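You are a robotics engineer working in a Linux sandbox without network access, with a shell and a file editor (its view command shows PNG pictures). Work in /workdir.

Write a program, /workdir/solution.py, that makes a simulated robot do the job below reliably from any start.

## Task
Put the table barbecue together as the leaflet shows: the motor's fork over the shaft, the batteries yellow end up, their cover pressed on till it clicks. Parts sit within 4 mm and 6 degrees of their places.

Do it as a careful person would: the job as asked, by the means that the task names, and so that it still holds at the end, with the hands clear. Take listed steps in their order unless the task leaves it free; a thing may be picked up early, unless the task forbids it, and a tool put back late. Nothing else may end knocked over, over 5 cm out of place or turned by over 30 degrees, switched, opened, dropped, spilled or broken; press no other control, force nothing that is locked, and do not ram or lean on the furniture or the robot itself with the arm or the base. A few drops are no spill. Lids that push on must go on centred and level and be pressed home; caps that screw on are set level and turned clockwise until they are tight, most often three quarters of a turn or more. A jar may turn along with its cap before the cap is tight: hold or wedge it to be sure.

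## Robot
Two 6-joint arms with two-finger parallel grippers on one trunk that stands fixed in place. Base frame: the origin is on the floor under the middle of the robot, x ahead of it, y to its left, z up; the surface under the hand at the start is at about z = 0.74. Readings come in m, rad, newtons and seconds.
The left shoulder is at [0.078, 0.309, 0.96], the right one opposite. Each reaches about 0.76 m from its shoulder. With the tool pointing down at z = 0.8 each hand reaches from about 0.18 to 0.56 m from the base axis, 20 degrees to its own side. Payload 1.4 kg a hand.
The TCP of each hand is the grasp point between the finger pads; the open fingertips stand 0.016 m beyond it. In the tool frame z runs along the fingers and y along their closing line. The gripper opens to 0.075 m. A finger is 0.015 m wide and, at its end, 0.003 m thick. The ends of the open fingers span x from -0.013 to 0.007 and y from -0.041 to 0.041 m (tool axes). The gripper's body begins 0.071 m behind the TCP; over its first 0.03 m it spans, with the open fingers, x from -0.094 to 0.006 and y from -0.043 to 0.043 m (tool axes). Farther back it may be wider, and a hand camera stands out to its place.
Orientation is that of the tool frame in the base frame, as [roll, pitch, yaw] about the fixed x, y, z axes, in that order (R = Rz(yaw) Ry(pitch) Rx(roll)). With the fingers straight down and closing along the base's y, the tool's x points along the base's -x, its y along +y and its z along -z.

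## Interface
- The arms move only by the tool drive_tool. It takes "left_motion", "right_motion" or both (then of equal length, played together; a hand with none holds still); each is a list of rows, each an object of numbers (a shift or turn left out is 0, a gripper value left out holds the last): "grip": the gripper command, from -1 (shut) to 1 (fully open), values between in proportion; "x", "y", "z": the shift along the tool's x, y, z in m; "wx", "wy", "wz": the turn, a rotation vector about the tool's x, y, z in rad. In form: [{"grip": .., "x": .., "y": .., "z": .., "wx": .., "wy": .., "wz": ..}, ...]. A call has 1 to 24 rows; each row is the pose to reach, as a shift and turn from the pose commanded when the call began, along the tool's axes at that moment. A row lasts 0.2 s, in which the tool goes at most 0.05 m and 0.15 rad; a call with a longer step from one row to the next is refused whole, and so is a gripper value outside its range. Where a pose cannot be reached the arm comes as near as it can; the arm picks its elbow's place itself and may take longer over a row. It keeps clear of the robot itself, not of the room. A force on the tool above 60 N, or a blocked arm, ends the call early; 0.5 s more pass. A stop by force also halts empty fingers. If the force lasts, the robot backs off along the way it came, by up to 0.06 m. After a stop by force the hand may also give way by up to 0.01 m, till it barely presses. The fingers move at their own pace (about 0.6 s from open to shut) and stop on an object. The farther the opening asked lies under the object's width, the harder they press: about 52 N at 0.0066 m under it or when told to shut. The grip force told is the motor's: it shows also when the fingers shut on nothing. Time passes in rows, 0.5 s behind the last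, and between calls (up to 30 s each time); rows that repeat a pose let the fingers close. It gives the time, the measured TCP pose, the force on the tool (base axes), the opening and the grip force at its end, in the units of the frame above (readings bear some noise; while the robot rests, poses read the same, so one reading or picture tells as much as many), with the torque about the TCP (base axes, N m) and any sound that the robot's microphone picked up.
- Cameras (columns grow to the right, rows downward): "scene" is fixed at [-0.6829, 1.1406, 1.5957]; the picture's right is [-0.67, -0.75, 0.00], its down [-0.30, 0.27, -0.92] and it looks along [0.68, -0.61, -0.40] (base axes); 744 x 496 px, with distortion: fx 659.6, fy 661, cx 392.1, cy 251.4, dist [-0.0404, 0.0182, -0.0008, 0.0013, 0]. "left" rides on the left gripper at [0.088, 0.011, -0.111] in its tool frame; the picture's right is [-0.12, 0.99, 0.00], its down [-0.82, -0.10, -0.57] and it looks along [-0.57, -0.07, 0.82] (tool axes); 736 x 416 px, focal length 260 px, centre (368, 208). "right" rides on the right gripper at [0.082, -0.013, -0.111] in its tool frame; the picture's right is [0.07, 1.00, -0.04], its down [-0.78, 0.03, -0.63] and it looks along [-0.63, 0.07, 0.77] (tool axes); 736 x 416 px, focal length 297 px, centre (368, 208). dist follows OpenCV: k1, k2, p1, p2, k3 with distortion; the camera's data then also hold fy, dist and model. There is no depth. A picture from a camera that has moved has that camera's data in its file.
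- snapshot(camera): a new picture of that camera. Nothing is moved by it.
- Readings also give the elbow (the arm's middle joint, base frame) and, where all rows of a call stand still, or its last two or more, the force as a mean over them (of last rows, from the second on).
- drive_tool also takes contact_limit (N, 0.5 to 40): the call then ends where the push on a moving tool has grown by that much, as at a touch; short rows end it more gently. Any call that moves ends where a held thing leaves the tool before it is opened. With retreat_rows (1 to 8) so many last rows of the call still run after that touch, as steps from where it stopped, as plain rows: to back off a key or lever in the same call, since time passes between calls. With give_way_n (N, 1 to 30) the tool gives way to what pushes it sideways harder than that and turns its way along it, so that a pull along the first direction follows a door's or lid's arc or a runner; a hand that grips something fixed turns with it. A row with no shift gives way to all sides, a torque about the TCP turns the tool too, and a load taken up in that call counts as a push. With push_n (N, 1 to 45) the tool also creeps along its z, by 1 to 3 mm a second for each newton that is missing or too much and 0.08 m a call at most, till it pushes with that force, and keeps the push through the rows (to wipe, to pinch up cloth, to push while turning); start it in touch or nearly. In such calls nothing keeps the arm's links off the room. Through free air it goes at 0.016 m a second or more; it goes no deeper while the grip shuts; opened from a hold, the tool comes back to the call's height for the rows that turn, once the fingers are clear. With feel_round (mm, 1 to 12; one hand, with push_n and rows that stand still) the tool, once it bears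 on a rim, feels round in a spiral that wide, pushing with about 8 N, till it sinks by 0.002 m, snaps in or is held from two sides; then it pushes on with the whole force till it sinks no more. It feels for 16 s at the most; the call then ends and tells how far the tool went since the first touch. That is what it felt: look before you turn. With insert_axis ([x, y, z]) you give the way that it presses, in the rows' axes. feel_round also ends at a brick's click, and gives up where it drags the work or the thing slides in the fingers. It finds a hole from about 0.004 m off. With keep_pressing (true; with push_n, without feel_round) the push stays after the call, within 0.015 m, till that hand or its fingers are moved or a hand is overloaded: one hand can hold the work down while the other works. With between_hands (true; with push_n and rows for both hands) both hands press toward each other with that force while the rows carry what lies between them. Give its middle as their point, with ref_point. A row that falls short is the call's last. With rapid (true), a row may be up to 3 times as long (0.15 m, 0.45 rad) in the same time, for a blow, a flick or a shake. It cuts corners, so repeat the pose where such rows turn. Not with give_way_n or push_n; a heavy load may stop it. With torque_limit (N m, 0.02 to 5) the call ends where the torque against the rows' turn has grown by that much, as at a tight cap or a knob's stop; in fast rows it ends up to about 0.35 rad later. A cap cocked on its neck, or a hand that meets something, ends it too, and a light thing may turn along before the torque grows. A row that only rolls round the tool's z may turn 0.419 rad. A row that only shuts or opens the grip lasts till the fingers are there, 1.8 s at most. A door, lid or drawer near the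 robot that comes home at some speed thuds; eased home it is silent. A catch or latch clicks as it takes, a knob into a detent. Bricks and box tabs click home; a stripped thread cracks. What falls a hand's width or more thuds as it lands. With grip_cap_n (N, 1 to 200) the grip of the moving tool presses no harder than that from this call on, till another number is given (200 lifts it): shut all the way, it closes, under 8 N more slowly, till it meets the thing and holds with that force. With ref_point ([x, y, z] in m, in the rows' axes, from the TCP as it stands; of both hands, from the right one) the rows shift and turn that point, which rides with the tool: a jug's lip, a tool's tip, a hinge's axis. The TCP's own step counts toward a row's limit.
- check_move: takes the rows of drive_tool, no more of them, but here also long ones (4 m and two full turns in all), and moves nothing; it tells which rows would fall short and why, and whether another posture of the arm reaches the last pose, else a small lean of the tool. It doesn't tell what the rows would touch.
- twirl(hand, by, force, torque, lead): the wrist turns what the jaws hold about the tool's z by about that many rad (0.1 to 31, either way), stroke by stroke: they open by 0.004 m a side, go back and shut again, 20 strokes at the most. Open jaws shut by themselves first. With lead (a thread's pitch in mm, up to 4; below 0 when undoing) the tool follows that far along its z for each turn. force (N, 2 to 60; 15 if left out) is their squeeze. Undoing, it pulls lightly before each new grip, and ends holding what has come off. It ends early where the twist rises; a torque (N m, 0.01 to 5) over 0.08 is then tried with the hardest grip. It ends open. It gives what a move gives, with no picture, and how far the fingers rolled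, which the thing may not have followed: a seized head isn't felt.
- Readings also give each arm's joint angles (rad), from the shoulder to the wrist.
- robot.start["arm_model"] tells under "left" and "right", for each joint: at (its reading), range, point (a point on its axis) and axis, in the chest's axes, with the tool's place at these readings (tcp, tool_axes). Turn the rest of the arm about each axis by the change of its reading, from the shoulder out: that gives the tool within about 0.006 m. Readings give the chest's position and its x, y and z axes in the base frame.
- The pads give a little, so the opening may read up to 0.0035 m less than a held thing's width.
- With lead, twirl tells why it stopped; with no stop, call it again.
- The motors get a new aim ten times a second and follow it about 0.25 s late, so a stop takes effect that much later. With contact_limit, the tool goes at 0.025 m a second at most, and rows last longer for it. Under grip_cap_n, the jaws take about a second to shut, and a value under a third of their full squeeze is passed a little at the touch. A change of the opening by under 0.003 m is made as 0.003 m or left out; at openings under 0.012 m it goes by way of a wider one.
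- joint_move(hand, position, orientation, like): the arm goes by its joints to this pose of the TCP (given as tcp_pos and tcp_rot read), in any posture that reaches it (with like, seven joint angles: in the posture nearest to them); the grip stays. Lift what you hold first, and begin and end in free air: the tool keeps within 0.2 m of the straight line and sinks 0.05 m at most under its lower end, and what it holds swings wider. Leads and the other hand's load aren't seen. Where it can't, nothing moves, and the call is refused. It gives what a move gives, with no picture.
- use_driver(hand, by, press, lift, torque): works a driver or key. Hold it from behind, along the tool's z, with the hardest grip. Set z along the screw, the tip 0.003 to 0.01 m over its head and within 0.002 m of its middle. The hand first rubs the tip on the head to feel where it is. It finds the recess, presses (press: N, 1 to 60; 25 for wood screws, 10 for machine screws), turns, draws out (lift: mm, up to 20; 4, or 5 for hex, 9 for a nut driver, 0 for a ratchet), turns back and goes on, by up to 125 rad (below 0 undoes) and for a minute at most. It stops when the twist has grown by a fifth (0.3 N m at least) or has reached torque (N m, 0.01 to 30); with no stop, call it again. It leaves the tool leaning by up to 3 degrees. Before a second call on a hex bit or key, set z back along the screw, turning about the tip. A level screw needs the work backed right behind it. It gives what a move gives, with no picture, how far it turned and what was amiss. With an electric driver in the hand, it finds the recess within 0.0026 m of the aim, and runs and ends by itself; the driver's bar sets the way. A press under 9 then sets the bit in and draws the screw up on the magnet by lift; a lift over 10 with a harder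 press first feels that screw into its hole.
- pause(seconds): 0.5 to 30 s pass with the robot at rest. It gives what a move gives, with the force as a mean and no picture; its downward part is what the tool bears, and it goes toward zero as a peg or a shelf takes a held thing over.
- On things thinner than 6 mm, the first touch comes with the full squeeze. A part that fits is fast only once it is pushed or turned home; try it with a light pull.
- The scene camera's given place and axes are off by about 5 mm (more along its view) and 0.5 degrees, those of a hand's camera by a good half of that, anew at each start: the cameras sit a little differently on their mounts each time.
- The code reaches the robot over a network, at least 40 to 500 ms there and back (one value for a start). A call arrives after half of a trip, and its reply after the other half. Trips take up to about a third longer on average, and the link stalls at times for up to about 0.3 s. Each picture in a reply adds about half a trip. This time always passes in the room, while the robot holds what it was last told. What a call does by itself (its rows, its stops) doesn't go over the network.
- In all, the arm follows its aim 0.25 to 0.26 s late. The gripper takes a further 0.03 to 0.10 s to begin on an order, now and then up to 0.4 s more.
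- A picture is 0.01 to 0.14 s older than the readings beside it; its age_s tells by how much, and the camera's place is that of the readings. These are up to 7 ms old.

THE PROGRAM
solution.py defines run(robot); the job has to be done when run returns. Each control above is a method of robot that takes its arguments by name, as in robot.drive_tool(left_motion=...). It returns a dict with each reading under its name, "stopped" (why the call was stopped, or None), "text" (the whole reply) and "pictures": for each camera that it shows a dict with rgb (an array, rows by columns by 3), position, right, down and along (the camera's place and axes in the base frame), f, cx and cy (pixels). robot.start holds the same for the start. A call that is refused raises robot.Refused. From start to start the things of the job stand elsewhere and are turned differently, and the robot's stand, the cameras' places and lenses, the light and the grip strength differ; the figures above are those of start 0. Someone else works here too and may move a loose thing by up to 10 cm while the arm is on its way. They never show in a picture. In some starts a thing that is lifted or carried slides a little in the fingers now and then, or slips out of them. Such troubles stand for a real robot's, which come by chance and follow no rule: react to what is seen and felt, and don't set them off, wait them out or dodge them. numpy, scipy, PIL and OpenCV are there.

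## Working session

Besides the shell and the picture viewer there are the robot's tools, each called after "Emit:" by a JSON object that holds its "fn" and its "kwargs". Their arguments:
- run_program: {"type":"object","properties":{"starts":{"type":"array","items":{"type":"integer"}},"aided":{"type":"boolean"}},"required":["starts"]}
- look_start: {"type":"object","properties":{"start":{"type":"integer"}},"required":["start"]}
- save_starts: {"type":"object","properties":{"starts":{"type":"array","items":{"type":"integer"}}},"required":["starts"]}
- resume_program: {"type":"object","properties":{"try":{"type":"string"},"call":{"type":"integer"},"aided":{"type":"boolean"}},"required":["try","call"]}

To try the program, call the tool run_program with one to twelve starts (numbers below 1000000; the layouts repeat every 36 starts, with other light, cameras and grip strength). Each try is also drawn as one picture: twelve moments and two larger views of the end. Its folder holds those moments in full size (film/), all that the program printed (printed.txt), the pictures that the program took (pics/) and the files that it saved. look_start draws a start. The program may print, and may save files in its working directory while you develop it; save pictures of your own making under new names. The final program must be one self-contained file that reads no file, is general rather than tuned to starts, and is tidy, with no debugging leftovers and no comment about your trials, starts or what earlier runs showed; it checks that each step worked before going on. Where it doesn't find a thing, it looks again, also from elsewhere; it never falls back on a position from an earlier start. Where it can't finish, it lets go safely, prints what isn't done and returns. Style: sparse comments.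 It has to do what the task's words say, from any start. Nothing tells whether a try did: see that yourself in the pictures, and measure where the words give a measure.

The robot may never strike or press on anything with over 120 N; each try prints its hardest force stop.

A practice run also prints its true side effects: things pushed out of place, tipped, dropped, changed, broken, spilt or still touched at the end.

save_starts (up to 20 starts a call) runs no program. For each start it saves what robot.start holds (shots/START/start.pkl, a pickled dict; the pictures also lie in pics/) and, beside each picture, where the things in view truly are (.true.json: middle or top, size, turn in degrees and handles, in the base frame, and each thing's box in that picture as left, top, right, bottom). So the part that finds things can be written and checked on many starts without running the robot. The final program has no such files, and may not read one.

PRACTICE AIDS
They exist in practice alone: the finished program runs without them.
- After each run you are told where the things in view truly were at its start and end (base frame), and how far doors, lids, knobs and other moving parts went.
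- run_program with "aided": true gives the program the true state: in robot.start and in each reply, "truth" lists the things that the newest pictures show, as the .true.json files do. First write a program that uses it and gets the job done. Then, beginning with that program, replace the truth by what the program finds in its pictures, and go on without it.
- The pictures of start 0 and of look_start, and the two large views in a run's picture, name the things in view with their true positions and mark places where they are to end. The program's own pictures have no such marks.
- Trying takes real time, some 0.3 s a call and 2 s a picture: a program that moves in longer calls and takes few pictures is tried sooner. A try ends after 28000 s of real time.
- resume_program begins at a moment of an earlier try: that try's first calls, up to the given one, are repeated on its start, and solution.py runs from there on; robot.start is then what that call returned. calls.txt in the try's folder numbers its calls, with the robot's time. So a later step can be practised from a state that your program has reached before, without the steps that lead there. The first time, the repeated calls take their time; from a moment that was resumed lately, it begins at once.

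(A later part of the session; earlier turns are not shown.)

```bash
cd /workdir && cat src/c_view.py src/d_arm.py
```

```text
from a_geom import *  # build: drop


# ---------------------------------------------------------------- pictures

BINS = 12


class View:
    """One picture with its edge points, and for each direction the nearest one to each pixel."""

    def __init__(self, picture, camera):
        rgb = np.ascontiguousarray(picture["rgb"])
        self.f = float(picture["f"])
        self.centre = np.array([picture["cx"], picture["cy"]]) - 0.5
        if picture.get("dist") is not None:
            ideal = np.array([[self.f, 0, self.centre[0]], [0, self.f, self.centre[1]], [0, 0, 1]])
            lens = ideal.copy()
            lens[1, 1] = picture.get("fy", self.f)
            maps = cv2.initUndistortRectifyMap(lens, np.asarray(picture["dist"], float), None,
                                               ideal, rgb.shape[1::-1], cv2.CV_32FC1)
            rgb = cv2.remap(rgb, *maps, cv2.INTER_CUBIC, borderMode=cv2.BORDER_REPLICATE)
        self.rgb, self.camera = rgb, camera
        self.height, self.width = rgb.shape[:2]
        self.clear = np.zeros(rgb.shape[:2], np.uint8)
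        self.clear[3:-3, 3:-3] = 1
        lab = cv2.cvtColor(rgb.astype(np.float32) / 255, cv2.COLOR_RGB2Lab)
        self.lab = cv2.GaussianBlur(lab, (0, 0), 0.6)
        self.nearest = self.hints = None

    def find_edges(self):
        gx = cv2.Sobel(self.lab, cv2.CV_32F, 1, 0, scale=1 / 8)
        gy = cv2.Sobel(self.lab, cv2.CV_32F, 0, 1, scale=1 / 8)
        tensor = np.dstack([(gx * gx).sum(2), (gx * gy).sum(2), (gy * gy).sum(2)])
        xx, xy, yy = tensor.transpose(2, 0, 1)
        size = np.sqrt((xx + yy + np.hypot(xx - yy, 2 * xy)) / 2)
        xx, xy, yy = cv2.GaussianBlur(tensor, (0, 0), 1.0).transpose(2, 0, 1)
        floor = max(0.9, 1.7 * np.median(size))
        row, col = np.nonzero((size > floor) & (self.clear > 0))
        xx, xy, yy, here = xx[row, col], xy[row, col], yy[row, col], size[row, col]
        angle = np.arctan2(2 * xy, xx - yy) / 2
        across = np.c_[np.cos(angle), np.sin(angle)]
        pixel = np.c_[col, row]
        ahead, behind = between(size, pixel + across), between(size, pixel - across)
        straight = np.hypot(xx - yy, 2 * xy) / (xx + yy)
        peak = (here > ahead) & (here >= behind) & (straight > 0.45)
        offset = (ahead - behind)[peak] / (2 * (2 * here - ahead - behind)[peak])
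        self.edge = np.r_[[[-1e4, -1e4]], pixel[peak] + offset[:, None] * across[peak]]
        self.strength = np.r_[0, here[peak] ** 2 / (here[peak] ** 2 + (1.4 * floor) ** 2)]
        row, col, angle = row[peak], col[peak], angle[peak]
        self.nearest = np.zeros((BINS, self.height, self.width), np.int32)
        for k in range(BINS):
            index = np.nonzero(np.abs(wrap(angle - k * np.pi / BINS, np.pi)) < 19 * DEG)[0]
            if len(index):
                empty = np.ones((self.height, self.width), np.uint8)
                empty[row[index], col[index]] = 0
                labels = cv2.distanceTransformWithLabels(empty, cv2.DIST_L2, 3,
                                                         labelType=cv2.DIST_LABEL_PIXEL)[1]
                self.nearest[k] = np.r_[0, index + 1][labels]

    def find_hints(self):
        """For each direction, at half size: how much nearer an edge is than is usual thereabouts."""
        if self.nearest is None:
            self.find_edges()
        pixels = np.dstack(np.meshgrid(np.arange(0, self.width, 2), np.arange(0, self.height, 2)))
        hints = []
        for found in self.nearest[:, ::2, ::2]:
            near = self.strength[found] * np.exp(-((self.edge[found] - pixels) ** 2).sum(2) / 18)
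            hints.append(near - cv2.GaussianBlur(near, (0, 0), 8))
        self.hints = np.float32(hints)

    @property
    def eye(self):
        return self.camera[:3, 3]

    def project(self, points):
        p = (points - self.eye) @ self.camera[:3, :3]
        return self.f * p[..., :2] / np.maximum(p[..., 2:], 1e-3) + self.centre, p[..., 2]

    def ray(self, pixels):
        p = (np.asarray(pixels, float) - self.centre) / self.f
        return np.insert(p, 2, 1, -1) @ self.camera[:3, :3].T

    def on_level(self, pixels, z):
        ray = self.ray(pixels)
        return self.eye + ray * (z - self.eye[2]) / np.minimum(ray[..., 2:], -1e-3)

    def index(self, pixels):
        whole = np.clip(np.rint(pixels), 0, [self.width - 1, self.height - 1]).astype(int)
        return whole[..., 1], whole[..., 0]

    def shows(self, points):
        pixels, depth = self.project(points)
        return (self.clear[self.index(pixels)] > 0) & (depth > 0.02)

    def blank(self, corners, margin=0):
        """Leaves out the part of the picture that a convex body covers."""
        depth = self.project(corners)[1] - 0.015
        i, j = np.nonzero((depth > 0)[:, None] & (depth <= 0))
        cuts = corners[i] + (corners[j] - corners[i]) * (depth[i] / (depth[i] - depth[j]))[:, None]
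        pixels = self.project(np.r_[corners[depth > 0], cuts])[0]
        if len(pixels):
            hull = cv2.convexHull(np.rint(pixels).astype(np.int32))
            cv2.fillConvexPoly(self.clear, hull, 0)
            if margin:
                cv2.polylines(self.clear, [hull], True, 0, 2 * margin)

    def blank_balls(self, centres, radii):
        for pixel, depth, radius in zip(*self.project(centres), radii):
            if depth > radius:
                cv2.circle(self.clear, np.rint(pixel).astype(int), int(self.f * radius / depth), 0, -1)


def between(image, pixels):
    low = np.floor(pixels).astype(int)
    (x, y), (u, v) = low.T, (pixels - low).T
    return ((image[y, x] * (1 - u) + image[y, x + 1] * u) * (1 - v)
            + (image[y + 1, x] * (1 - u) + image[y + 1, x + 1] * u) * v)


def thinned(index, most):
    step = max(1.0, len(index) / most)
    return index[np.arange(0, len(index) - 0.5, step).astype(int)], step


def visible_edges(view, shape, at, scale, others=(), most=500):
    """Indices and places of the shape's edge points that nothing hides."""
    eye = apply(inv(at), view.eye) / scale
    points = shape.outline(eye)
    index, sparse = thinned(np.nonzero(view.shows(apply(at, points * scale)))[0], 4 * most)
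    index = index[~shape.hides(eye, points[index])]
    for other, other_at in others:
        into = inv(other_at)
        start, ends = apply(into, view.eye), apply(into @ at, points[index] * scale)
        near = norm(np.cross(unit(ends - start), other.middle - start), axis=1) < other.extent
        if near.any():
            near[near] = other.hides(start, ends[near], 0.4 * MM)
            index = index[~near]
    index, sparser = thinned(index, most)
    return index, points[index] * scale, shape.length[index] * scale * sparse * sparser


def match(view, poses, points, tangents, lengths, width):
    """For many poses at once: the edge points' misses in pixels, slopes, weights and lengths."""
    if view.nearest is None:
        view.find_edges()
    seen = inv(view.camera) @ poses
    axes = seen[:, :3, :3].transpose(0, 2, 1)
    arm, tangent = points @ axes, tangents @ axes
    p = arm + seen[:, None, :3, 3]
    depth = np.maximum(p[..., 2:], 0.01)
    flat = p[..., :2] / depth
    along = tangent[..., :2] - flat * tangent[..., 2:]
    stretch = np.hypot(along[..., 0], along[..., 1]) + 1e-9
    nx, ny = -along[..., 1] / stretch, along[..., 0] / stretch
    pixels = view.f * flat + view.centre
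    direction = np.rint(np.arctan2(ny, nx) * BINS / np.pi).astype(int) % BINS
    found = view.nearest[(direction, *view.index(pixels))]
    gap = view.edge[found] - pixels
    miss = gap[..., 0] * nx + gap[..., 1] * ny
    aside = gap[..., 0] * ny - gap[..., 1] * nx
    weight = view.strength[found] * np.exp(-0.5 * ((miss / width) ** 2 + (aside / (width + 1)) ** 2))
    zoom = view.f / depth[..., 0]
    push = np.stack([nx, ny, -nx * flat[..., 0] - ny * flat[..., 1]], -1) * zoom[..., None]
    slope = np.concatenate([push, np.cross(arm, push)], -1) @ both(view.camera[:3, :3]).T
    return miss, slope, weight, lengths * stretch * zoom


class Fit:
    """A fitted pose, how well the picture fixes it, and the share of its edges that were found."""

    def __init__(self, at, information=np.zeros((6, 6)), pull=np.zeros(6), score=0.0, length=0.0):
        self.at, self.information, self.pull = at, information, pull
        self.score, self.length, self.evidence = score, length, (score - 0.25) * length

    def over(self, score):
        return bool(self.length > 50 and self.score > score)


PER_PIXEL = 0.15
SCATTER = np.random.default_rng(0).normal(size=(600, 6)).clip(-2.2, 2.2)
SCATTER[0] = 0


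def fit_shape(view, shape, guess, spread, scale, others=(), tries=60):
    """Fits the shape's edges from many starts around a guess whose covariance is `spread`."""
    prior = inv(spread + np.eye(6) * 1e-10)
    twists = SCATTER[:tries] @ np.linalg.cholesky(spread + np.eye(6) * 1e-10).T
    stages = [(130, (5, 4, 3, 2, 1.5)), (300, (1.5, 1.2, 1)), (700, (1, 0.8, 0.7, 0.7))]
    at = guess
    for (most, widths), keep in zip(stages, (max(4, tries // 8), 1, 1)):
        index, points, lengths = visible_edges(view, shape, at, scale, others, most)
        if len(index) < 8:
            return Fit(guess)
        for width in widths:
            poses = nudged(guess, twists)
            miss, slope, weight, length = match(view, poses, points, shape.tangent[index],
                                                lengths, width)
            weighted = (slope * (weight * length * PER_PIXEL / max(1, width) ** 2)[..., None])
            information = weighted.transpose(0, 2, 1) @ slope
            pull = (weighted * miss[..., None]).sum(1)
            score = (weight * length).sum(1) / length.sum(1)
            merit = (score * np.clip(np.median(length.sum(1)) / 12, 12, 60)
                     - 0.25 * ((twists @ prior) * twists).sum(1))
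            twists = twists + np.linalg.solve(information + prior,
                                              (pull - twists @ prior)[..., None])[..., 0]
        order = np.argsort(-merit)[:keep]
        best = order[0]
        twists, at = twists[order], poses[best]
    return Fit(at, information[best], pull[best], score[best], length[best].sum())


ASPECTS = unit(np.array([p for p in product(range(-2, 3), repeat=3) if 2 in np.abs(p)]))


@cache
def sketch(shape, aspect):
    """A few edge points and their directions, spread evenly over the shape as seen from one side."""
    eye = shape.middle + 0.45 * ASPECTS[aspect]
    points = shape.outline(eye)
    lengths = shape.length * norm(np.cross(shape.tangent, ASPECTS[aspect]), axis=1)
    along = np.cumsum(lengths * ~shape.hides(eye, points))
    index = np.searchsorted(along, along[-1] * (np.arange(48) + 0.5) / 48)
    return np.float32(points[index].T), np.float32(shape.tangent[index].T)


def sweep(view, unexplained, shape, poses, scale):
    """For a great many poses: how much speaks for each, and the share of it that is in sight."""
    if view.hints is None:
        view.find_hints()
    middles = apply(poses, shape.middle[None] * scale)[:, 0]
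    pixels, depth = view.project(middles)
    inside = np.nonzero((depth > 0.1) & (np.abs(pixels - view.centre) < view.centre + 20).all(1))[0]
    seen = np.float32(inv(view.camera) @ poses[inside])[:, :3]
    aspects = (((view.eye - middles[inside])[:, None] @ poses[inside, :3, :3])[:, 0] @ ASPECTS.T).argmax(1)
    result = np.zeros((2, len(poses)))
    for aspect in np.unique(aspects):
        points, tangents = sketch(shape, aspect)
        group = np.nonzero(aspects == aspect)[0]
        for some in np.array_split(group, len(group) // 2000 + 1):
            axes = seen[some, :, :3].reshape(-1, 3)
            p = (axes @ (points * np.float32(scale))).reshape(len(some), 3, -1) + seen[some, :, 3:]
            t = (axes @ tangents).reshape(p.shape)
            flat = p[:, :2] / np.maximum(p[:, 2:], 0.01)
            along = t[:, :2] - flat * t[:, 2:]
            direction = np.rint(np.arctan2(along[:, 0], -along[:, 1]) * (BINS / np.pi)).astype(int)
            row, col = view.index(view.f * flat.mT + np.float32(view.centre))
            counts = unexplained[row, col]
            hints = view.hints[direction % BINS, row // 2, col // 2]
            result[:, inside[some]] = (hints * counts).mean(1), counts.mean(1)
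    return result
from b_parts import *  # build: drop
from c_view import *  # build: drop


# ---------------------------------------------------------------- what is known, and how well

class Belief:
    """One Kalman filter over the kit's size, the arms' faults and all poses."""

    def __init__(self):
        self.spread, self.members = np.zeros((0, 0)), []
        self.scale = 1.0
        self.span = self.join(self, [0.025])

    def join(self, member, deviations):
        first = len(self.spread)
        self.spread = block_diag(self.spread, np.diag(np.square(deviations)))
        self.members.append(member)
        return slice(first, len(self.spread))

    def correct(self, change):
        self.scale *= 1 + change[0]

    def fade(self, span, share, deviations):
        """Keeps a share of what is known about some states and adds new doubt."""
        self.spread[span] *= share
        self.spread[:, span] *= share
        self.spread[span, span] += np.diag(np.square(deviations))

    def update(self, slope, noise, information, pull):
        shared = self.spread @ slope.T
        gain = shared @ inv(np.eye(6) + information @ (slope @ shared + noise))
        self.spread -= gain @ information @ shared.T
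        self.spread = (self.spread + self.spread.T) / 2
        change = gain @ pull
        for member in self.members:
            member.correct(change[member.span])


class Frame:
    """An estimated pose, fixed to a parent frame or to the room."""

    def __init__(self, belief, parent, local, deviations):
        self.belief, self.parent, self.local = belief, parent, local
        self.span = belief.join(self, deviations)

    @property
    def at(self):
        return self.local if self.parent is None else self.parent.at @ self.local

    def correct(self, change):
        self.local = nudged(self.local, change)

    def slope(self):
        """How the pose in the room follows from the filter's states."""
        slope, axes = np.zeros((6, len(self.belief.spread))), np.eye(3)
        if self.parent is not None:
            axes = self.parent.at[:3, :3]
            slope = lever(axes @ self.local[:3, 3]) @ self.parent.slope()
        slope[:, self.span] += both(axes)
        return slope

    def attach(self, parent, at, deviations):
        self.parent, self.local = parent, inv(parent.at) @ at
        self.belief.fade(self.span, 0, deviations)

    def loosen(self, deviations):
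        self.belief.fade(self.span, 1, deviations)


class Thing(Frame):
    def __init__(self, kind, parent, local, deviations):
        super().__init__(parent.belief, parent, local, deviations)
        self.kind, self.fallen, self.tried = kind, False, []

    @property
    def body(self):
        """The shape, and the map from its nominal axes into the room."""
        return self.kind.shape, self.at @ pose(np.eye(3) * self.belief.scale)

    def rides_on(self, frame):
        return (frame in (self, self.parent)
                or isinstance(self.parent, Thing) and self.parent.rides_on(frame))


# ---------------------------------------------------------------- the arms

LIMITS = np.array([[-2.5, -1.535, -1.33, -3.106, -1.535, -2.059],
                   [2.5, 2.059, 1.483, -0.035, 1.535, 2.059]])
INNER_LIMITS = LIMITS + [[0.05, 0.05, 0.2, 0.05, 0.05, 0.03], [-0.03] * 6]
SHOULDER, UPPER_ARM = np.array([0.02, 0, 0]), np.array([0, 0, 0.264])
FOREARM, WRIST = np.array([0.245, 0, 0.06]), np.array([0, 0, -0.074])
HAND = np.array([0.044, 0, 0.1663])
WIDEST = 0.075
PAD = 0.0075  # from the TCP to the middle of the pads' ends

# Joint offsets and gains, sag, the foot's shift and tilt, the tool's, and a rest that drifts.
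DRIFT = sigmas(0.7, 0.7, 0.8, 0.15, 0.15, 0.15)
FAULTS = np.r_[0.02, 0.015, 0.02, 0.03, 0.03, 0.03, [0.005] * 6, 0.002, 0.003, 0.012, 0.012,
               0.007, 0.007, 0.004, 0.01, 0.01, 0.001, 0.001, 0.001, 0.005, 0.005, DRIFT]


def finger_sections():
    """Rings of corners along a finger, with its pad at y = 0."""
    rings = []
    for z, thick in ((15, 2.6), (-14.5, 6.3), (-52.6, 19.4), (-66, 19.4)):
        near, far = 6.3 + 0.067 * (15 - z), -7.3 - 0.667 * (15 - z)
        rings.append([(near, 0, z), (near, thick, z), (far, thick, z), (far, 0, z)])
    return np.array(rings)


def gripper_shape(width):
    body = box(-94, 8, -56, 56, -100, -63).corners
    solids = [Solid(body[:4], body[4:], np.zeros((0, 2, 4)))]
    for side in SIDES:
        rings = (finger_sections() + [0, width / MM / 2, 0]) * [1, side, 1]
        tip = [(rings[0, 0], rings[0, 3]), (rings[0, 0], rings[0, 1])]
        for k, (a, b) in enumerate(zip(rings, rings[1:])):
            edges = ([(a[1], b[1]), (a[3], b[3])] + tip)[:4 - 2 * k]
            solids.append(Solid(a, b, with_radius(np.reshape(edges, (-1, 2, 3)))))
    return Shape(solids, step=1.5)


def finger_balls():
    rings, balls = finger_sections()[::-1], []
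    for z in (14, 8, 2, -5, -13, -22, -32, -43, -55):
        near, far, thick = (np.interp(z, rings[:, 0, 2], values)
                            for values in (rings[:, 0, 0], rings[:, 2, 0], rings[:, 1, 1]))
        count = round((near - far) / (thick + 3))
        balls += [(x, thick / 2, z, thick / 2)
                  for x in np.linspace(far + thick / 2, near - thick / 2, max(count, 3))]
    return np.array(balls + [(-68, 9, -58, 10), (-86, 9, -64, 10)]) * MM


FINGER_BALLS = finger_balls()
HAND_BALLS = MM * np.array(
    [(x, y, -79, 18) for x in (-8, -32, -56, -80) for y in (-30, 0, 30)]
    + [(-44, 0, z, 35) for z in (-115, -155, -195)] + [(-85, 0, -112, 22)]
    + [(x, 0, -121, 9) for x in (5, 28, 50, 72)])


def camera_pose(picture):
    u, _, v = np.linalg.svd(np.c_[picture["right"], picture["down"], picture["along"]])
    return pose(u @ v, picture["position"])


class Arm:
    """One arm. `reading` and `command` are in the robot's own terms, `at` is the true pose."""

    def __init__(self, robot, belief, side):
        self.robot, self.belief, self.side = robot, belief, side
        self.foot = np.array([0.06, 0.3 if side == "left" else -0.3, 0.96])
        self.faults = np.zeros(len(FAULTS))
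        self.span = belief.join(self, FAULTS)
        self.angles, self.droop, self.miss = np.zeros((3, 6))
        self.held, self.held_width, self.clicked = None, 0, False
        self.note(robot.start)
        self.command = self.aim = self.reading
        self.in_step, self.finger_views = False, 0
        picture = robot.start["pictures"].get(side) or robot.snapshot(camera=side)["pictures"][side]
        self.mount = inv(self.reading) @ camera_pose(picture)
        self.camera = Frame(belief, self, self.mount, sigmas(3, 3, 3.5, 0.3, 0.3, 0.3))

    # kinematics

    def joints_for(self, readings):
        """Joint angles for tool poses, and how much room is left to the nearest limit."""
        wrist = readings[..., :3, 3] - readings[..., :3, :3] @ HAND - self.foot
        swing = np.arctan2(wrist[..., 1], wrist[..., 0])
        m = rz(-swing) @ readings[..., :3, :3] @ DOWN
        tip = np.arctan2(m[..., 0, 2], m[..., 2, 2])
        out = np.hypot(wrist[..., 0], wrist[..., 1]) - SHOULDER[0] - WRIST[2] * np.sin(tip)
        up = wrist[..., 2] - WRIST[2] * np.cos(tip)
        a, b, span = norm(UPPER_ARM), norm(FOREARM), np.hypot(out, up)
        bend = np.arccos(np.clip((span ** 2 - a * a - b * b) / (2 * a * b), -1, 1))
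        lean = np.arctan2(out, up) - np.arctan2(b * np.sin(bend), a + b * np.cos(bend))
        elbow = bend - np.arctan2(FOREARM[0], FOREARM[2])
        angles = np.stack([swing, lean, elbow, tip - lean - elbow,
                           -np.arcsin(m[..., 1, 2].clip(-1, 1)),
                           np.arctan2(m[..., 1, 0], m[..., 1, 1])], -1)
        spare = np.minimum(angles - LIMITS[0], LIMITS[1] - angles).min(-1)
        return angles, np.minimum(spare, 7 * (a + b - span))

    def links(self, angles):
        """The places of shoulder, elbow and both wrist joints, the joints' axes and the tool."""
        swing, tips = rz(angles[..., 0]), np.cumsum(angles[..., 1:4], -1)
        frames = [swing] + [swing @ ry(tips[..., k]) for k in range(3)]
        steps = [m @ link for m, link in zip(frames, (SHOULDER, UPPER_ARM, FOREARM, WRIST))]
        places = self.foot + np.cumsum(np.stack(steps, -2), -2)
        tool = frames[3] @ rx(angles[..., 4]) @ rz(angles[..., 5]) @ DOWN
        axes = np.stack([swing[..., 2]] + [swing[..., 1]] * 3 + [frames[3][..., 0], -tool[..., 2]], -2)
        return places, axes, pose(tool, places[..., 3, :] + tool @ HAND)

    def sensitivity(self, angles):
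        """The twist of the tool for one unit of each fault."""
        places, axes, tool = self.links(angles)
        foot = np.broadcast_to(self.foot, places[..., :1, :].shape)
        pivots = np.concatenate([foot, places, places[..., 3:, :]], -2)
        tcp, own = tool[..., None, :3, 3], tool[..., :3, :3].mT
        room = np.broadcast_to(np.eye(3), own.shape)

        def turning(axis, pivot):
            return np.concatenate([np.cross(axis, tcp - pivot), axis], -1)

        def sliding(axis):
            return np.concatenate([axis, 0 * axis], -1)

        masses = np.concatenate([(places[..., :2, :] + places[..., 1:3, :]) / 2, places[..., 3:, :],
                                 apply(tool, [[-0.044, 0, -0.11]])], -2)
        weights = np.triu(np.tile([11.8, 8.8, 7.8, 6.9], (4, 1)))
        moments = weights @ masses - weights.sum(1)[:, None] * places
        torques = (np.cross(UP, moments) * axes[..., 1:5, :]).sum(-1, keepdims=True)
        joints = turning(axes, pivots)
        return np.concatenate([joints, joints * angles[..., None], joints[..., 1:5, :] * torques,
                               sliding(room), turning(room[..., :2, :], foot),
                               sliding(own), turning(own[..., :2, :], tcp),
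                               sliding(room), turning(room, tcp)], -2).mT

    def reading_for(self, tools):
        readings = tools
        for _ in range(3):
            readings = nudged(tools, -self.sensitivity(self.joints_for(readings)[0]) @ self.faults)
        return readings

    def solve(self, tools):
        return self.joints_for(self.reading_for(tools))

    def hand_balls(self, width):
        """Balls that fill the hand, as rows of x, y, z and a radius in the tool's axes."""
        finger = FINGER_BALLS + [0, width / 2, 0, 0]
        camera = [[*apply(self.mount, [x, 0, -0.013]), 0.018] for x in (-0.01, 0.01)]
        return np.r_[finger, finger * [1, -1, 1, 1], HAND_BALLS, camera]

    def balls(self, angles, width):
        """Centres and radii of the balls of hand and forearm, and the true tool pose."""
        places, axes, tool = self.links(angles)
        tool, hand = nudged(tool, self.sensitivity(angles) @ self.faults), self.hand_balls(width)
        shares = np.linspace(0, 1, 6)[:, None]
        forearm = places[..., 1:2, :] * (1 - shares) + places[..., 2:3, :] * shares
        drive = places[..., 3:, :] + 0.07 * axes[..., 4:5, :]
        return (np.concatenate([apply(tool, hand[:, :3]), drive, forearm], -2),
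                np.r_[hand[:, 3], [0.045] * 7], tool)

    # as a member of the filter

    @property
    def at(self):
        return nudged(self.reading, self.effects @ self.faults)

    def correct(self, change):
        self.faults = self.faults + change

    def slope(self):
        slope = np.zeros((6, len(self.belief.spread)))
        slope[:, self.span] = self.effects
        return slope

    def stand_at(self, reading):
        angles = self.joints_for(reading)[0]
        kept = np.exp(-norm(angles - self.angles) / 0.8)
        self.belief.fade(slice(self.span.stop - 6, self.span.stop), kept,
                         DRIFT * np.sqrt(1 - kept ** 2))
        self.faults[-6:] *= kept
        self.reading, self.angles, self.effects = reading, angles, self.sensitivity(angles)

    # motion

    def note(self, reply):
        self.reply = reply
        axes = Rotation.from_euler("xyz", reply[f"{self.side}_tcp_rot"]).as_matrix()
        self.stand_at(pose(axes, reply[f"{self.side}_tcp_pos"]))
        self.width = reply[f"{self.side}_gripper_width"]
        self.force = np.array(reply[f"{self.side}_contact_force"])  # dev
        self.clicked |= any(sound in str(reply.get("heard")) for sound in ("snap", "click"))

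    def hold(self, thing):
        self.held, self.held_width, self.clicked = thing, self.width, False

    def drive(self, readings, opening=None):
        """Runs through poses, one a row."""
        for first in range(0, len(readings), 24):
            goals = np.asarray(readings[first:first + 24])
            rows = [dict(zip(("x", "y", "z", "wx", "wy", "wz"), row))
                    for row in twist_between(np.eye(4), inv(self.command) @ goals).tolist()]
            if opening is not None:
                rows[0]["grip"] = float(np.clip(2 * opening / WIDEST - 1, -1, 1))
            self.note(self.robot.drive_tool(**{f"{self.side}_motion": rows}))
            self.command = goals[-1]
            stopped = self.reply["stopped"] or "out of reach" in self.reply["text"]
            if stopped:
                self.command, self.in_step = self.reading, False
            if self.held and self.width < 0.4 * self.held_width:
                raise Lost(self.held)
            if stopped:
                raise Trouble(f"the {self.side} arm was stopped")

    def move(self, tool, step=0.012):
        """Goes straight to a true pose, and notes by how much it has missed it."""
        self.aim, wanted = tool, self.reading_for(tool)
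        way = twist_between(self.command, nudged(wanted, -self.droop))
        count = int(max(norm(way[:3]) / step, norm(way[3:]) / 0.08)) + 1
        shares = np.r_[np.arange(1, count), count - 0.25, count] / count
        self.drive(nudged(self.command, shares[:, None] * way))
        self.miss = twist_between(wanted, self.reading)

    def trim(self):
        """Lets later moves make up for the last miss, as far as it is more than mere scatter."""
        size = norm(self.miss[:3])
        self.droop = self.droop + self.miss * (0.3 + 0.55 * size ** 2 / (size ** 2 + 0.0015 ** 2))
        self.miss = np.zeros(6)

    def follow(self, path, pace):
        """Goes along a path of joint angles, starting and ending gently."""
        path, self.droop = np.r_[[self.joints_for(self.command)[0]], path[1:]], np.zeros(6)
        tools = self.links(path)[2]
        steps = twist_between(tools[:-1], tools[1:])
        rows = np.maximum(norm(steps[:, :3], axis=1) / 0.05, norm(steps[:, 3:], axis=1) / 0.15)
        done = np.r_[0, np.cumsum(rows + 1e-6)]
        count = int(done[-1] / pace) + 4
        speeds = np.minimum(np.minimum(np.arange(count) + 1, count - np.arange(count)) / 3, 1)
        wanted = np.cumsum(speeds) / speeds.sum() * done[-1]
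        angles = np.stack([np.interp(wanted, done, joint) for joint in path.T], -1)
        self.drive(self.links(angles)[2])
        self.miss = twist_between(self.command, self.reading)

    def fall_in_step(self):
        """After a stop the commanded pose is not known exactly; a joint move sets it anew."""
        try:
            self.note(self.robot.joint_move(
                hand=self.side, position=self.command[:3, 3].tolist(),
                orientation=Rotation.from_matrix(self.command[:3, :3]).as_euler("xyz").tolist(),
                like=self.reply[f"{self.side}_joint angles"]))
            self.in_step = True
        except self.robot.Refused:
            self.command = self.reading
        self.miss = twist_between(self.command, self.reading)

    def push(self, force):
        self.note(self.robot.drive_tool(**{f"{self.side}_motion": [{}] * 8}, push_n=force))
        self.command, self.in_step = self.reading, False

    def jaws(self, opening):
        self.drive([self.command] * 2, opening)
```

```bash
cd /workdir && cat src/e_room.py
```

```text
from d_arm import *  # build: drop


# ---------------------------------------------------------------- seeing and moving in the room

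TRUNK = Shape([box(-150, 148, -430, 430, 830, 897), box(-90, 50, -60, 60, 0, 1700)]
              + [rod((60, s * 300, 897), (60, s * 300, 1000), 52) for s in SIDES], step=100)
STANDING = sigmas(1, 1, 0.3, 0.15, 0.15, 1)
PUSHED = sigmas(7, 7, 0, 0, 0, 4)
JOLTED = sigmas(2, 2, 3, 2, 2, 2)


class Room:
    """The things on the table as the cameras see them, and the arms among them."""

    def __init__(self, robot):
        self.robot, self.belief, self.things = robot, Belief(), []
        self.table = Frame(self.belief, None, shift(z=0.74), sigmas(0, 0, 8, 0, 0, 0))
        self.arms = [Arm(robot, self.belief, side) for side in HANDS]
        self.scene, self.unknown = None, 0.0

    @property
    def scale(self):
        return self.belief.scale

    @property
    def level(self):
        return self.table.at[2, 3]

    def other(self, arm):
        return self.arms[arm is self.arms[0]]

    def all(self, kind):
        return [thing for thing in self.things if thing.kind is kind]

    def add(self, kind, at, deviations):
        """Takes note of a thing on the table, and of what it holds if it is a rack."""
        thing = Thing(kind, self.table, inv(self.table.at) @ at, deviations)
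        self.things += [thing] + [Thing(part, thing, shift(*np.multiply(place, MM * self.scale)), loose)
                                  for part, place, loose in STOCK.get(kind, ())]
        return thing

    # seeing

    def look(self, arm=None):
        """A new picture from a hand, or from the scene camera, without the robot in it."""
        name = arm.side if arm else "scene"
        picture = self.robot.snapshot(camera=name)["pictures"][name]
        if arm:
            arm.stand_at(camera_pose(picture) @ inv(arm.mount))
        elif self.scene is None:
            self.scene = Frame(self.belief, None, camera_pose(picture), sigmas(8, 8, 8, .5, .5, .5))
        frame = arm.camera if arm else self.scene
        view = View(picture, frame.at)
        view.frame, view.reading = frame, arm and arm.reading
        if arm:
            gripper = gripper_shape(arm.width)
            if arm.finger_views < 4 and arm.width > 0.05 and not arm.held:
                self.find_fingers(arm, view, gripper)
            for hull in gripper.hulls:
                view.blank(apply(arm.at, hull), 16 if hull[:, 2].max() < -0.05 else 3)
        for hull in TRUNK.hulls:
            view.blank(hull)
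        for seen in [self.other(arm)] if arm else self.arms:
            centres, radii, _ = seen.balls(seen.angles, seen.width)
            upper = np.linspace(*seen.links(seen.angles)[0][:2], 7)
            view.blank_balls(np.r_[centres, upper], np.r_[radii, [0.04] * 7] + 0.012)
        return view

    def find_fingers(self, arm, view, gripper):
        """The fingers' outline tells how the camera truly sits on the hand."""
        slope = arm.slope() - lever(arm.at[:3, 3] - view.eye) @ arm.camera.slope()
        noise = np.diag(sigmas(0.3, 0.3, 0.3, 0.3, 0.3, 0.3) ** 2)
        fit = fit_shape(view, gripper, arm.at, slope @ self.belief.spread @ slope.T + noise, 1)
        if fit.over(0.4):
            self.accept(view, arm, fit, slope, noise)
            arm.finger_views += 1

    def restored(self, view):
        """The view, with its camera placed by all that is known now."""
        if view.reading is not None:
            view.frame.parent.stand_at(view.reading)
        view.camera = view.frame.at
        return view

    def expect(self, view, thing):
        """How the thing's pose in the picture follows from the states, and the picture's noise."""
        self.restored(view)
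        sight = thing.at[:3, 3] - view.eye
        slope = thing.slope() - lever(sight) @ view.frame.slope()
        slope[:3, 0] -= sight
        blur = 0.1 * MM + 0.25 * norm(sight) / view.f
        return slope, np.diag([blur] * 3 + [blur / thing.kind.shape.extent] * 3) ** 2

    def accept(self, view, frame, fit, slope, noise):
        surprise = twist_between(frame.at, fit.at)
        noise = noise + np.diag(np.repeat(0.08 * norm(surprise.reshape(2, 3), axis=1), 3)) ** 2
        self.belief.update(slope, noise, fit.information, fit.information @ surprise + fit.pull)
        view.camera = view.frame.at

    def whole(self, thing, riders):
        into = inv(thing.body[1])
        return thing.kind.shape.joined([(t.kind.shape, into @ t.body[1]) for t in riders])

    def fit(self, view, thing, tries=20, doubt=np.zeros(6)):
        """Fits a thing, and with the trough the parts that sit snugly on it."""
        slope, noise = self.expect(view, thing)
        extra = both(thing.parent.at[:3, :3]) * doubt
        spread = slope @ self.belief.spread @ slope.T + noise + extra @ extra.T
        snug = [t for t in self.things
                if thing.kind is TROUGH and t.kind in (REST, MOTOR, COVER) and t.rides_on(thing)]
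        others = [t.body for t in self.things if t is not thing and t not in snug]
        return fit_shape(view, self.whole(thing, snug), thing.at, spread, self.scale, others, tries)

    def observe(self, view, thing, doubt=None, tries=20):
        """Corrects the belief by the thing's edges. With `doubt` it may have moved that far.
        Tells whether the thing was seen, or None if the picture cannot show it."""
        fit, plain = self.fit(view, thing, tries), thing.kind.plain
        if fit.length < 50:
            return None
        for widening, least in ((1, plain), (2.5, plain + 0.12)) if doubt is not None else ():
            moved = self.fit(view, thing, 100 if fit.score > 0.55 else 500, widening * doubt)
            if (moved.over(max(least, fit.score + 0.02 + 15 / fit.length))
                    and moved.evidence > 1.1 * fit.evidence):
                thing.loosen(widening * doubt)
                fit = moved
            if fit.over(plain):
                break
        if fit.over(plain):
            self.accept(view, thing, fit, *self.expect(view, thing))
        return fit.over(plain)

    def track(self, view, thing):
        """Observes a thing that may have moved a little, and first what it rests on."""
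        doubt = PUSHED + JOLTED * thing.fallen
        if thing.parent in self.arms:
            self.mind_slide(view, thing, -0.012 * UP)
            doubt = sigmas(2, 0.2, 2, 0.3, 0.16 / thing.kind.shape.extent, 0.3)
        elif isinstance(thing.parent, Thing):
            self.track(view, thing.parent)
            doubt = JOLTED
        thing.loosen(0.05 * doubt)
        return self.observe(view, thing, doubt)

    def mind_slide(self, view, thing, way, tries=4):
        """Notes how far along a way the thing has slid, if it has."""
        choices = inv(thing.parent.at) @ pose(position=np.linspace(0, way, 9)) @ thing.at
        gains = []
        for thing.local in choices:
            gains.append(self.fit(view, thing, tries).evidence)
        print('  slide', np.array(gains).round())  # dev
        gains[0] += 15
        thing.local = choices[np.argmax(gains)]
        if np.argmax(gains):
            note(f'slid{np.argmax(gains) * 1.5}')  # dev
            thing.loosen(sigmas(0.7, 0, 1, 0, 0.5, 0))

    def mind_twins(self, views, thing):
        """Turns a thing round in the belief if the pictures show it the other way round."""
        def evidence(view, local):
            thing.local = local
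            if thing.kind is not BATTERY:
                return self.fit(view, thing).evidence
            ends = apply(thing.body[1], [[0, 0, 0.039], [0, 0, 0.008]])
            axis, sight = thing.at[:3, 2], unit(self.restored(view).eye - ends[0])
            facing = sight - axis * (axis @ sight)
            yellow = view.lab[view.index(view.project(ends + 0.012 * unit(facing))[0])][:, 2]
            return (yellow[0] - yellow[1]) * view.shows(ends).all() * (norm(facing) > 0.4)

        doubted = thing.kind is BATTERY or thing.fallen
        choices = [thing.local @ twin for twin in [np.eye(4)] + thing.kind.twins
                   if doubted or twin[2, 2] > 0]
        if len(choices) > 1:
            gains = np.array([sum(evidence(view, local) for view in views) for local in choices])
            print('  twins', thing.kind.name, gains)  # dev
            gains[0] += 12
            thing.local = choices[gains.argmax()]

    # moving

    def gap(self, centres, radii, bodies):
        """The least distance of each set of balls from the table and the bodies."""
        gaps = centres[..., 2] - self.level - self.unknown
        for shape, placement in bodies:
            gaps = np.minimum(gaps, shape.distance(apply(inv(placement), centres), radii + 0.025))
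        return (gaps - radii).min(-1)

    def clearance(self, arm, angles, width, load=None, ignore=()):
        """For each posture, the least gap between the arm with its load and everything else."""
        centres, radii, tool = arm.balls(angles, width)
        own = np.arange(len(radii) - 7)
        least = (TRUNK.distance(centres, radii + 0.05) - radii)[..., own[:-2]].min(-1) - 0.022
        if load is not None:
            own = np.r_[own, len(radii) + np.arange(len(load))]
            centres = np.concatenate([centres, apply(tool, load)], -2)
            radii = np.r_[radii, np.zeros(len(load))]
        bodies = [t.body for t in self.things if t is not arm.held and t not in ignore]
        least = np.minimum(least, self.gap(centres, radii, bodies + [(TRUNK, np.eye(4))]))

        shoulder, elbow = np.split(arm.links(angles)[0][..., :2, :], 2, -2)
        offsets, along = centres[..., own, :] - shoulder, unit(elbow - shoulder)
        nearest = (offsets * along).sum(-1, keepdims=True).clip(0, 0.264) * along
        return np.minimum(least, (norm(offsets - nearest, axis=-1) - radii[own] - 0.04).min(-1))

    def load_of(self, arm):
        return arm.held and apply(arm.held.local, arm.held.kind.shape.probes * self.scale)

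    def gap_between_arms(self, arm, angles):
        def balls(one, at):
            centres, radii, tool = one.balls(at, one.width)
            big = (radii > 0.008) | (np.arange(len(radii)) % 6 == 0)
            load = np.zeros((0, 3)) if one.held is None else self.load_of(one)[::4]
            return (np.concatenate([centres[..., big, :], apply(tool, load)], -2),
                    np.r_[radii[big], np.full(len(load), 0.01)])

        other = self.other(arm)
        (a, ra), (b, rb) = balls(arm, angles), balls(other, other.angles)
        return (norm(a[..., None, :] - b, axis=-1) - ra[:, None] - rb).min((-1, -2))

    def detours(self, arm, goal):
        """Paths of joint angles to a pose: the straight one, then up, over and down, ever wider."""
        ends = np.array([arm.command, arm.reading_for(goal)])
        legs = arm.joints_for(shift(z=np.arange(0, 0.4, 0.0125)) @ ends[:, None])[0]
        legs[:, 1:] = legs[:, 1:].clip(*INNER_LIMITS)
        level = np.rint((ends[:, 2, 3].max() - ends[:, 2, 3]) / 0.0125).astype(int)
        shapes = [((0, 0), 0)] + [(level + rise, 0) for rise in range(0, 16, 3)]
        chance = np.random.default_rng(0)
        for width in np.linspace(0.1, 0.6, 150):
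            bulge = width * (chance.normal(size=6) - [0, 0.5, 0.8, 0, 0, 0])
            shapes.append((chance.integers(0, level + 10), bulge))
        for (up, down), bulge in shapes:
            first, last = legs[0, :up + 1], legs[1, :down + 1][::-1]
            count = int((np.abs(first[-1] - last[0]) + 3 * np.abs(bulge)).max() / 0.04) + 2
            share = np.linspace(0, 1, count)[1:-1, None]
            over = first[-1] + share * (last[0] - first[-1]) + np.sin(np.pi * share) * bulge
            path = np.r_[first, over.clip(*INNER_LIMITS), last]
            outward = ((arm.links(path)[0][:, 3] - arm.foot) * rz(path[:, 0])[..., 0]).sum(1)
            if outward.min() > min(0.09, *outward[[0, -1]]) - 0.01:
                yield path

    def route(self, arm, goal):
        """The first path that keeps clear of everything, or else the one that does so best."""
        best = -1, None
        for path in self.detours(arm, goal):
            gaps = np.minimum(self.clearance(arm, path, arm.width, self.load_of(arm)),
                              self.gap_between_arms(arm, path) - 0.02)
            gone = np.r_[0, np.cumsum(norm(np.diff(path, axis=0), axis=1))]
            wanted = np.minimum(np.minimum(gaps[0] + 0.02 * gone, 0.02),
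                                gaps[-1] + 0.02 * (gone[-1] - gone)) - 0.002
            share = ((gaps + 0.003) / (wanted.clip(0) + 0.003))[gaps < wanted].min(initial=1)
            if share > best[0]:
                best = share, path
            if share > 0.85:
                break
        if -1 < best[0] < 0.8: self.tight(arm, *best)  # dev
        return best[1] if best[0] > 0.45 else None

    def travel(self, arm, goal, opening=None):
        path = self.route(arm, goal)
        if path is None:
            raise Trouble(f"the {arm.side} arm finds no free way")
        arm.follow(path, pace=0.6 if arm.held else 0.85)
        if not arm.in_step or norm(arm.miss[:3]) > (0.012 if arm.held else 0.005):
            arm.fall_in_step()
        if opening is not None and abs(opening - arm.width) > 0.004:
            arm.jaws(opening)

    def leanings(self, arm, tools):
        """The poses, leant ever more from or toward the shoulder."""
        leans = np.array([0, 0.05, -0.05, 0.1, -0.1, 0.2, -0.2, 0.35])
        axis = np.cross(tools[..., :3, 3] - arm.foot, UP)
        return nudged(tools, np.multiply.outer(leans, np.concatenate([0 * axis, unit(axis)], -1)))

    def within_reach(self, arm, tool):
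        tools = self.leanings(arm, tool)
        return tools[np.argmax(arm.solve(tools)[1].clip(None, 0.01))]

    def stand_off(self, arm, tool, distance, opening):
        """A pose about that far behind the given one, in reach and with room for the jaws."""
        if distance < 0.01:
            return shift(z=distance) @ tool
        back, up = combinations(distance * np.array([1, 0.7, 0.4]), distance * np.arange(5) / 3)
        tools = self.leanings(arm, shift(z=up) @ tool @ shift(z=-back)).reshape(-1, 4, 4)
        angles, spare = arm.solve(tools)
        cost = (norm(twist_between(tools[0], tools) * np.repeat([1, 0.15], 3), axis=1)
                + 20 * (distance / 6 - self.clearance(arm, angles, opening)).clip(0)
                + 20 * (0.03 - spare).clip(0))
        return tools[cost.argmin()]

    def hover(self, arm, tool):
        """Stands the open hand off from a pose, so that its camera sees what is there."""
        self.travel(arm, self.stand_off(arm, tool, 0.06, 0.065), 0.065)

    def park(self, arm):
        angles = np.array([np.sign(arm.foot[1]) * 0.7, 0.1, -0.1, -0.2, 0, 0])
        if np.abs(arm.angles - angles).max() > 0.25:
            self.travel(arm, arm.links(angles)[2])

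    def visit(self, arm, target, heading, elevation, distance):
        """Brings a hand's camera to look at a point, as nearly as it can from the given side."""
        radial = np.arctan2(*(target - arm.foot)[1::-1])
        yaw, pitch, far = combinations(radial + np.arange(-2.1, 2.2, 0.3), np.arange(-0.3, 1.3, 0.2),
                                       (1, 1.25, 1.5, 2, 2.6, 3.4))
        axes = rz(yaw) @ ry(-pitch) @ DOWN
        sight = arm.mount[:3, :3] @ rx(0.25)[:, 2]
        tools = pose(axes, target - axes @ arm.mount[:3, 3] - distance * far[:, None] * (axes @ sight))
        cost = norm(axes @ sight - rz(heading) @ ry(elevation)[:, 0], axis=1) + 0.6 * far
        angles, spare = arm.solve(tools)
        order = [k for k in np.argsort(cost) if spare[k] > 0.06][:60]
        free = (self.clearance(arm, angles[order], WIDEST, self.load_of(arm)) > 0.024) \
            & (self.gap_between_arms(arm, angles[order]) > 0.045)
        if not free.any():
            raise Trouble(f"the {arm.side} camera has no place to look from")
        self.travel(arm, tools[order][free][0], None if arm.held else WIDEST)
        return self.look(arm)
```

```bash
cd /workdir && cat src/f_find.py
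```

```text
from e_room import *  # build: drop


# ---------------------------------------------------------------- the table from above

CELL, MAP_CORNER, MAP_SIZE = 0.004, np.array([0.05, -0.95]), (260, 450)


def cells(points):
    whole = np.rint((points[..., :2] - MAP_CORNER) / CELL).astype(np.int32)
    return whole.clip(0, np.subtract(MAP_SIZE, 1))


def patch(image, points, value):
    cv2.fillConvexPoly(image, cv2.convexHull(cells(points)[:, ::-1].astype(np.int32)), value)


def least_on(image, poses, points):
    """For each pose, the map's least value under the points."""
    least = np.full(len(poses), np.inf)
    for point in points:
        least = np.minimum(least, image[tuple(cells(poses[:, :2, :3] @ point + poses[:, :2, 3]).T)])
    return least


def footprint(points, spacing=0.014):
    """The lowest of the points over each small square."""
    points = points[np.argsort(points[:, 2])]
    return points[np.unique(np.rint(points[:, :2] / spacing), axis=0, return_index=True)[1]]


# ---------------------------------------------------------------- finding things

KIT = (TROUGH, SPIT_RACK, GRATE, REST_RACK, LEAFLET, MOTOR, GUARD, CRADLE, COVER, BATTERY, BATTERY)
LOOKOUTS = np.array([(-0.75, 0.1, -0.1, -0.12, 0, 0), (-0.65, 0.12, -0.1, -0.1, 0, 1.8),
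                     (-0.35, 0.62, -0.75, -0.15, 0, 0), (-0.05, -0.03, 0.2, -0.08, 0, 0),
                     (0.3, 0.62, -0.75, -0.15, 0, 0), (0.85, 0.12, -0.1, -0.1, 0, -1.75)])


def distinct(poses, merits, shape, count):
    """The best of the poses, leaving out those that are much like a better one."""
    poses, chosen = poses[np.argsort(-merits)], []
    while len(poses) and len(chosen) < count:
        chosen.append(poses[0])
        poses = poses[norm(poses[:, :3, 3] - poses[0, :3, 3], axis=1)
                      + shape.extent * norm(poses[:, :3, :3] - poses[0, :3, :3], axis=(1, 2)) > 0.022]
    return np.array(chosen)


class Finder(Room):
    """Searches pictures for things whose places are not known."""

    def look_round(self, aside=0.0):
        """Pictures of the whole table, from both hands and the scene camera."""
        views = []
        for arm in self.arms:
            self.park(self.other(arm))
            mirror = np.sign(arm.foot[1])
            for angles in (LOOKOUTS + [0, 0, 0, 0, 0, aside]) * [mirror, 1, 1, 1, 1, mirror]:
                self.travel(arm, arm.links(angles)[2], None if arm.held else 0.004)
                views.append(self.look(arm))
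        return views + [self.look()]

    def look_at(self, target, distance, sides=(0.8, -0.8)):
        """Pictures of a place from several sides, by the hand that is nearer or empty."""
        arm = min(self.arms, key=lambda one: norm(target - one.foot) + 0.2 * bool(one.held))
        self.park(self.other(arm))
        radial = np.arctan2(*(target - arm.foot)[1::-1])
        return [self.visit(arm, target, radial + side, 1.0, distance) for side in sides]

    def unexplained(self, view, known):
        """The part of a picture that shows neither the robot nor one of the known things."""
        clear = self.restored(view).clear.copy()
        for thing in known:
            for hull in thing.kind.shape.hulls:
                view.blank(apply(thing.body[1], hull), 1)
        clear, view.clear = view.clear, clear
        return clear

    def places(self, kind, lie=np.eye(4), centre=(0, 0), radius=2.0):
        """Level poses all over the table or a part of it, close enough for a search."""
        step = np.interp(kind.shape.extent, (0.03, 0.15, 0.2), (0.006, 0.012, 0.016))
        period = 2 * np.pi / (len(kind.turns) if abs(lie[2, 2]) > 0.9 else 1)
        x, y = combinations(np.arange(0.13, 1, step), np.arange(-0.95, 0.95, step))
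        near = ((np.hypot(x - 0.06, np.abs(y) - 0.3) < 0.85)
                & (np.hypot(x - centre[0], y - centre[1]) < radius))
        spot, yaw = combinations(np.nonzero(near)[0], np.linspace(
            0, period, int(period * kind.shape.extent / step / 1.2) + 1, endpoint=False))
        return pose(rz(yaw), np.c_[x[spot], y[spot], 0 * yaw + self.level])

    def lying(self, lie):
        return pose(lie[:3, :3], lie[:3, 3] * self.scale)

    def landings(self, kind, centre, radius):
        """Poses that a fallen part may have come to rest in, on the table or on other things."""
        ground = np.zeros(MAP_SIZE, np.float32)
        hulls = [apply(thing.body[1], hull) for thing in self.things for hull in thing.kind.shape.hulls]
        for hull in sorted(hulls, key=lambda corners: corners[:, 2].max()):
            patch(ground, hull, hull[:, 2].max() - self.level)
        slopes, poses = np.linspace(-1, 1, 41) ** 3 if kind.shape.extent > 0.1 else np.zeros(1), []
        for lie in map(self.lying, kind.lies):
            places = self.places(kind, lie, centre, radius)
            heights = np.full((len(places), len(slopes)), -1, np.float32)
            for point in footprint(apply(lie, kind.shape.probes * self.scale), 0.008):
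                under = ground[tuple(cells(apply(places, [point])[:, 0]).T)]
                np.maximum(heights, under[:, None] + np.float32(point[0] * slopes - point[2]), heights)
            best = (heights + 0.004 * np.abs(slopes)).argmin(1)
            rise = heights[np.arange(len(best)), best]
            propped = shift(z=rise) @ places @ pose(ry(np.arctan(slopes[best])))
            poses.append(np.r_[places, propped[rise > 0.002]] @ lie)
        return np.concatenate(poses)

    def candidates(self, views, known, shape, poses, doubt, count):
        """The poses that the edges in the pictures speak for most, and how much."""
        masks = [self.unexplained(view, known) for view in views]

        def merits(poses):
            total, sight = sum(sweep(view, mask, shape, poses.reshape(-1, 4, 4), self.scale)
                               for view, mask in zip(views, masks))
            return (total / np.sqrt(sight + 0.7)).reshape(poses.shape[:-2])

        def net(poses):
            """Lines that run on past a thing's ends are not its edges."""
            beyond = merits(poses @ shift(2 * shape.extent * np.array([[1], [-1]])))
            return merits(poses) - 0.8 * beyond.max(0).clip(0)

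        rough = np.concatenate([merits(some) for some in np.array_split(poses, len(poses) // 10 ** 5 + 1)])
        poses = poses[np.argsort(-rough)[:8000]]
        poses = distinct(poses, net(poses), shape, 15 * count)
        for share in (2, 1):
            trials = nudged(poses[:, None], SCATTER[:40] * share * doubt)
            poses = trials[np.arange(len(poses)), merits(trials).argmax(1)]
        poses = distinct(poses, net(poses), shape, count)
        return zip(poses, net(poses))

    def trial_fit(self, view, shape, at, doubt, tries):
        """Fits a shape near a supposed pose, without believing anything yet."""
        slope = self.table.slope() - lever(at[:3, 3] - self.restored(view).eye) @ view.frame.slope()
        slope[:3, 0] -= at[:3, 3] - view.eye
        spread = slope @ self.belief.spread @ slope.T + np.diag(doubt ** 2)
        return fit_shape(view, shape, at, spread, self.scale, [t.body for t in self.things], tries)

    def find(self, views, kind, shape, poses, fallen=False):
        """The pose that is borne out best by all the pictures, if it is borne out."""
        known, results = self.all(kind) if fallen else self.things, []
        doubt = np.repeat([0.002, 0.003 / shape.extent], 3) * [1, 1, fallen, fallen, fallen, 1]
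        for at, merit in self.candidates(views, known, shape, poses, doubt, 20 if fallen else 10):
            probes = apply(at, shape.probes * self.scale)
            sizes = [view.shows(probes).mean() * view.f / norm(at[:3, 3] - view.eye) for view in views]
            fits = [self.trial_fit(views[k], shape, at, doubt, 20) for k in np.argsort(sizes)[-5:]]
            weights = np.sqrt([fit.length for fit in fits])
            shares = weights * [fit.score for fit in fits] / (weights.sum() + 4)
            at = nudged(at, twist_between(at, fits[shares.argmax()].at) * (doubt > 0))
            results.append((shares.sum() + 0.3 * merit, shares.sum(), at))
        self.results = results  # dev
        _, score, at = max(results, key=lambda result: result[0])
        print('  find', kind.name, at[:3, 3] * 1000, np.array(sorted([r[:2] for r in results])[::-1][:4]).ravel())  # dev
        return at if score > kind.plain - 0.04 else None

    def confirm(self, views, thing, tries=40):
        probes = apply(thing.body[1], thing.kind.shape.probes)
        shares = np.array([self.restored(view).shows(probes).mean() for view in views])
        views = [views[k] for k in np.argsort(-shares) if shares[k] > 0.4]
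        self.mind_twins([view for view in views if self.observe(view, thing, tries=tries)], thing)

    def find_trough(self, views):
        """The arms' faults are not known yet, so each picture is searched by itself."""
        poses = (shift(z=[[-0.03], [0], [0.03]]) @ self.places(TROUGH)).reshape(-1, 4, 4)
        fits = [(view, self.trial_fit(view, TROUGH.shape, at, PUSHED, 150)) for view in views
                for at, _ in self.candidates([view], [], TROUGH.shape, poses, PUSHED / 3, 3)]
        view, fit = max(fits, key=lambda one: one[1].score * one[1].length / (one[1].length + 500))
        if fit.over(TROUGH.plain):
            at = pose(rz(yaw_of(fit.at)), (*fit.at[:2, 3], self.level))
            trough = self.add(TROUGH, at, STANDING + 8 * PUSHED)
            self.accept(view, trough, fit, *self.expect(view, trough))
            self.confirm(views, trough, 300)
        return fit.over(TROUGH.plain)

    def find_new(self, views, kind, fallen):
        shape = kind.shape.joined([(part.shape, shift(*np.multiply(place, MM)))
                                   for part, place, _ in STOCK.get(kind, ())])
        poses = self.landings(kind, (0, 0), 2) if fallen else self.places(kind)
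        at = self.find(views, kind, shape, poses, fallen)
        if at is not None:
            thing = self.add(kind, at, STANDING + PUSHED + JOLTED * fallen)
            thing.fallen = fallen
            self.confirm(views, thing)
        return at is not None

    def survey(self):
        """Finds the whole kit. Where a thing does not show, it looks again from elsewhere."""
        asides = [0.2, -0.2]
        views = self.look_round()
        for kind in KIT:
            while not (self.find_trough(views) if kind is TROUGH else self.find_new(views, kind, False)
                       or not asides and len(kind.lies) > 1 and self.find_new(views, kind, True)):
                if kind is LEAFLET:
                    break
                if not asides:
                    raise Trouble(f"the {kind.name} is not to be found")
                note(f'again:{kind.name}')  # dev
                views = views[-13:] + self.look_round(asides.pop())

    def search(self, thing):
        """Looks for a thing around where it was, and then all over the table."""
        group, kind = [t for t in self.things if t.rides_on(thing)], thing.kind
        shape, centre = self.whole(thing, [t for t in group if t is not thing]), thing.at[:3, 3]
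        centre = np.r_[centre[:2], self.level + 0.03]
        for arm in self.arms:
            if arm.at[2, 3] < self.level + 0.2:
                self.travel(arm, self.within_reach(arm, shift(z=self.level + 0.21 - arm.at[2, 3]) @ arm.at))
        self.things = [t for t in self.things if t not in group]
        self.unknown = kind.shape.high[2] * (not thing.fallen)
        try:
            views = self.look_at(centre, 0.32, (0.8, 0, -0.8))
            for radius in (0.22, 2, 2):
                poses = (self.landings(kind, centre, min(radius, 0.6)) if thing.fallen
                         else self.places(kind, centre=centre, radius=radius))
                at = self.find(views, kind, shape, poses, thing.fallen)
                if at is not None:
                    break
                views = views[:3] + self.look_round(0.2 * (len(views) > 3))
            else:
                raise Trouble(f"the {kind.name} is not to be found")
        finally:
            self.things, self.unknown = self.things + group, 0.0
        note(f'found{(twist_between(thing.at, at) / sigmas(1, 1, 1, 1, 1, 1)).round().astype(int)}')  # dev
        thing.attach(self.table, at, STANDING + PUSHED + 2 * JOLTED * thing.fallen)
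        self.confirm(views, thing)
        if thing.fallen:
            thing.loosen(JOLTED)
            self.confirm(self.look_at(thing.at[:3, 3], 0.2), thing, 200)
```

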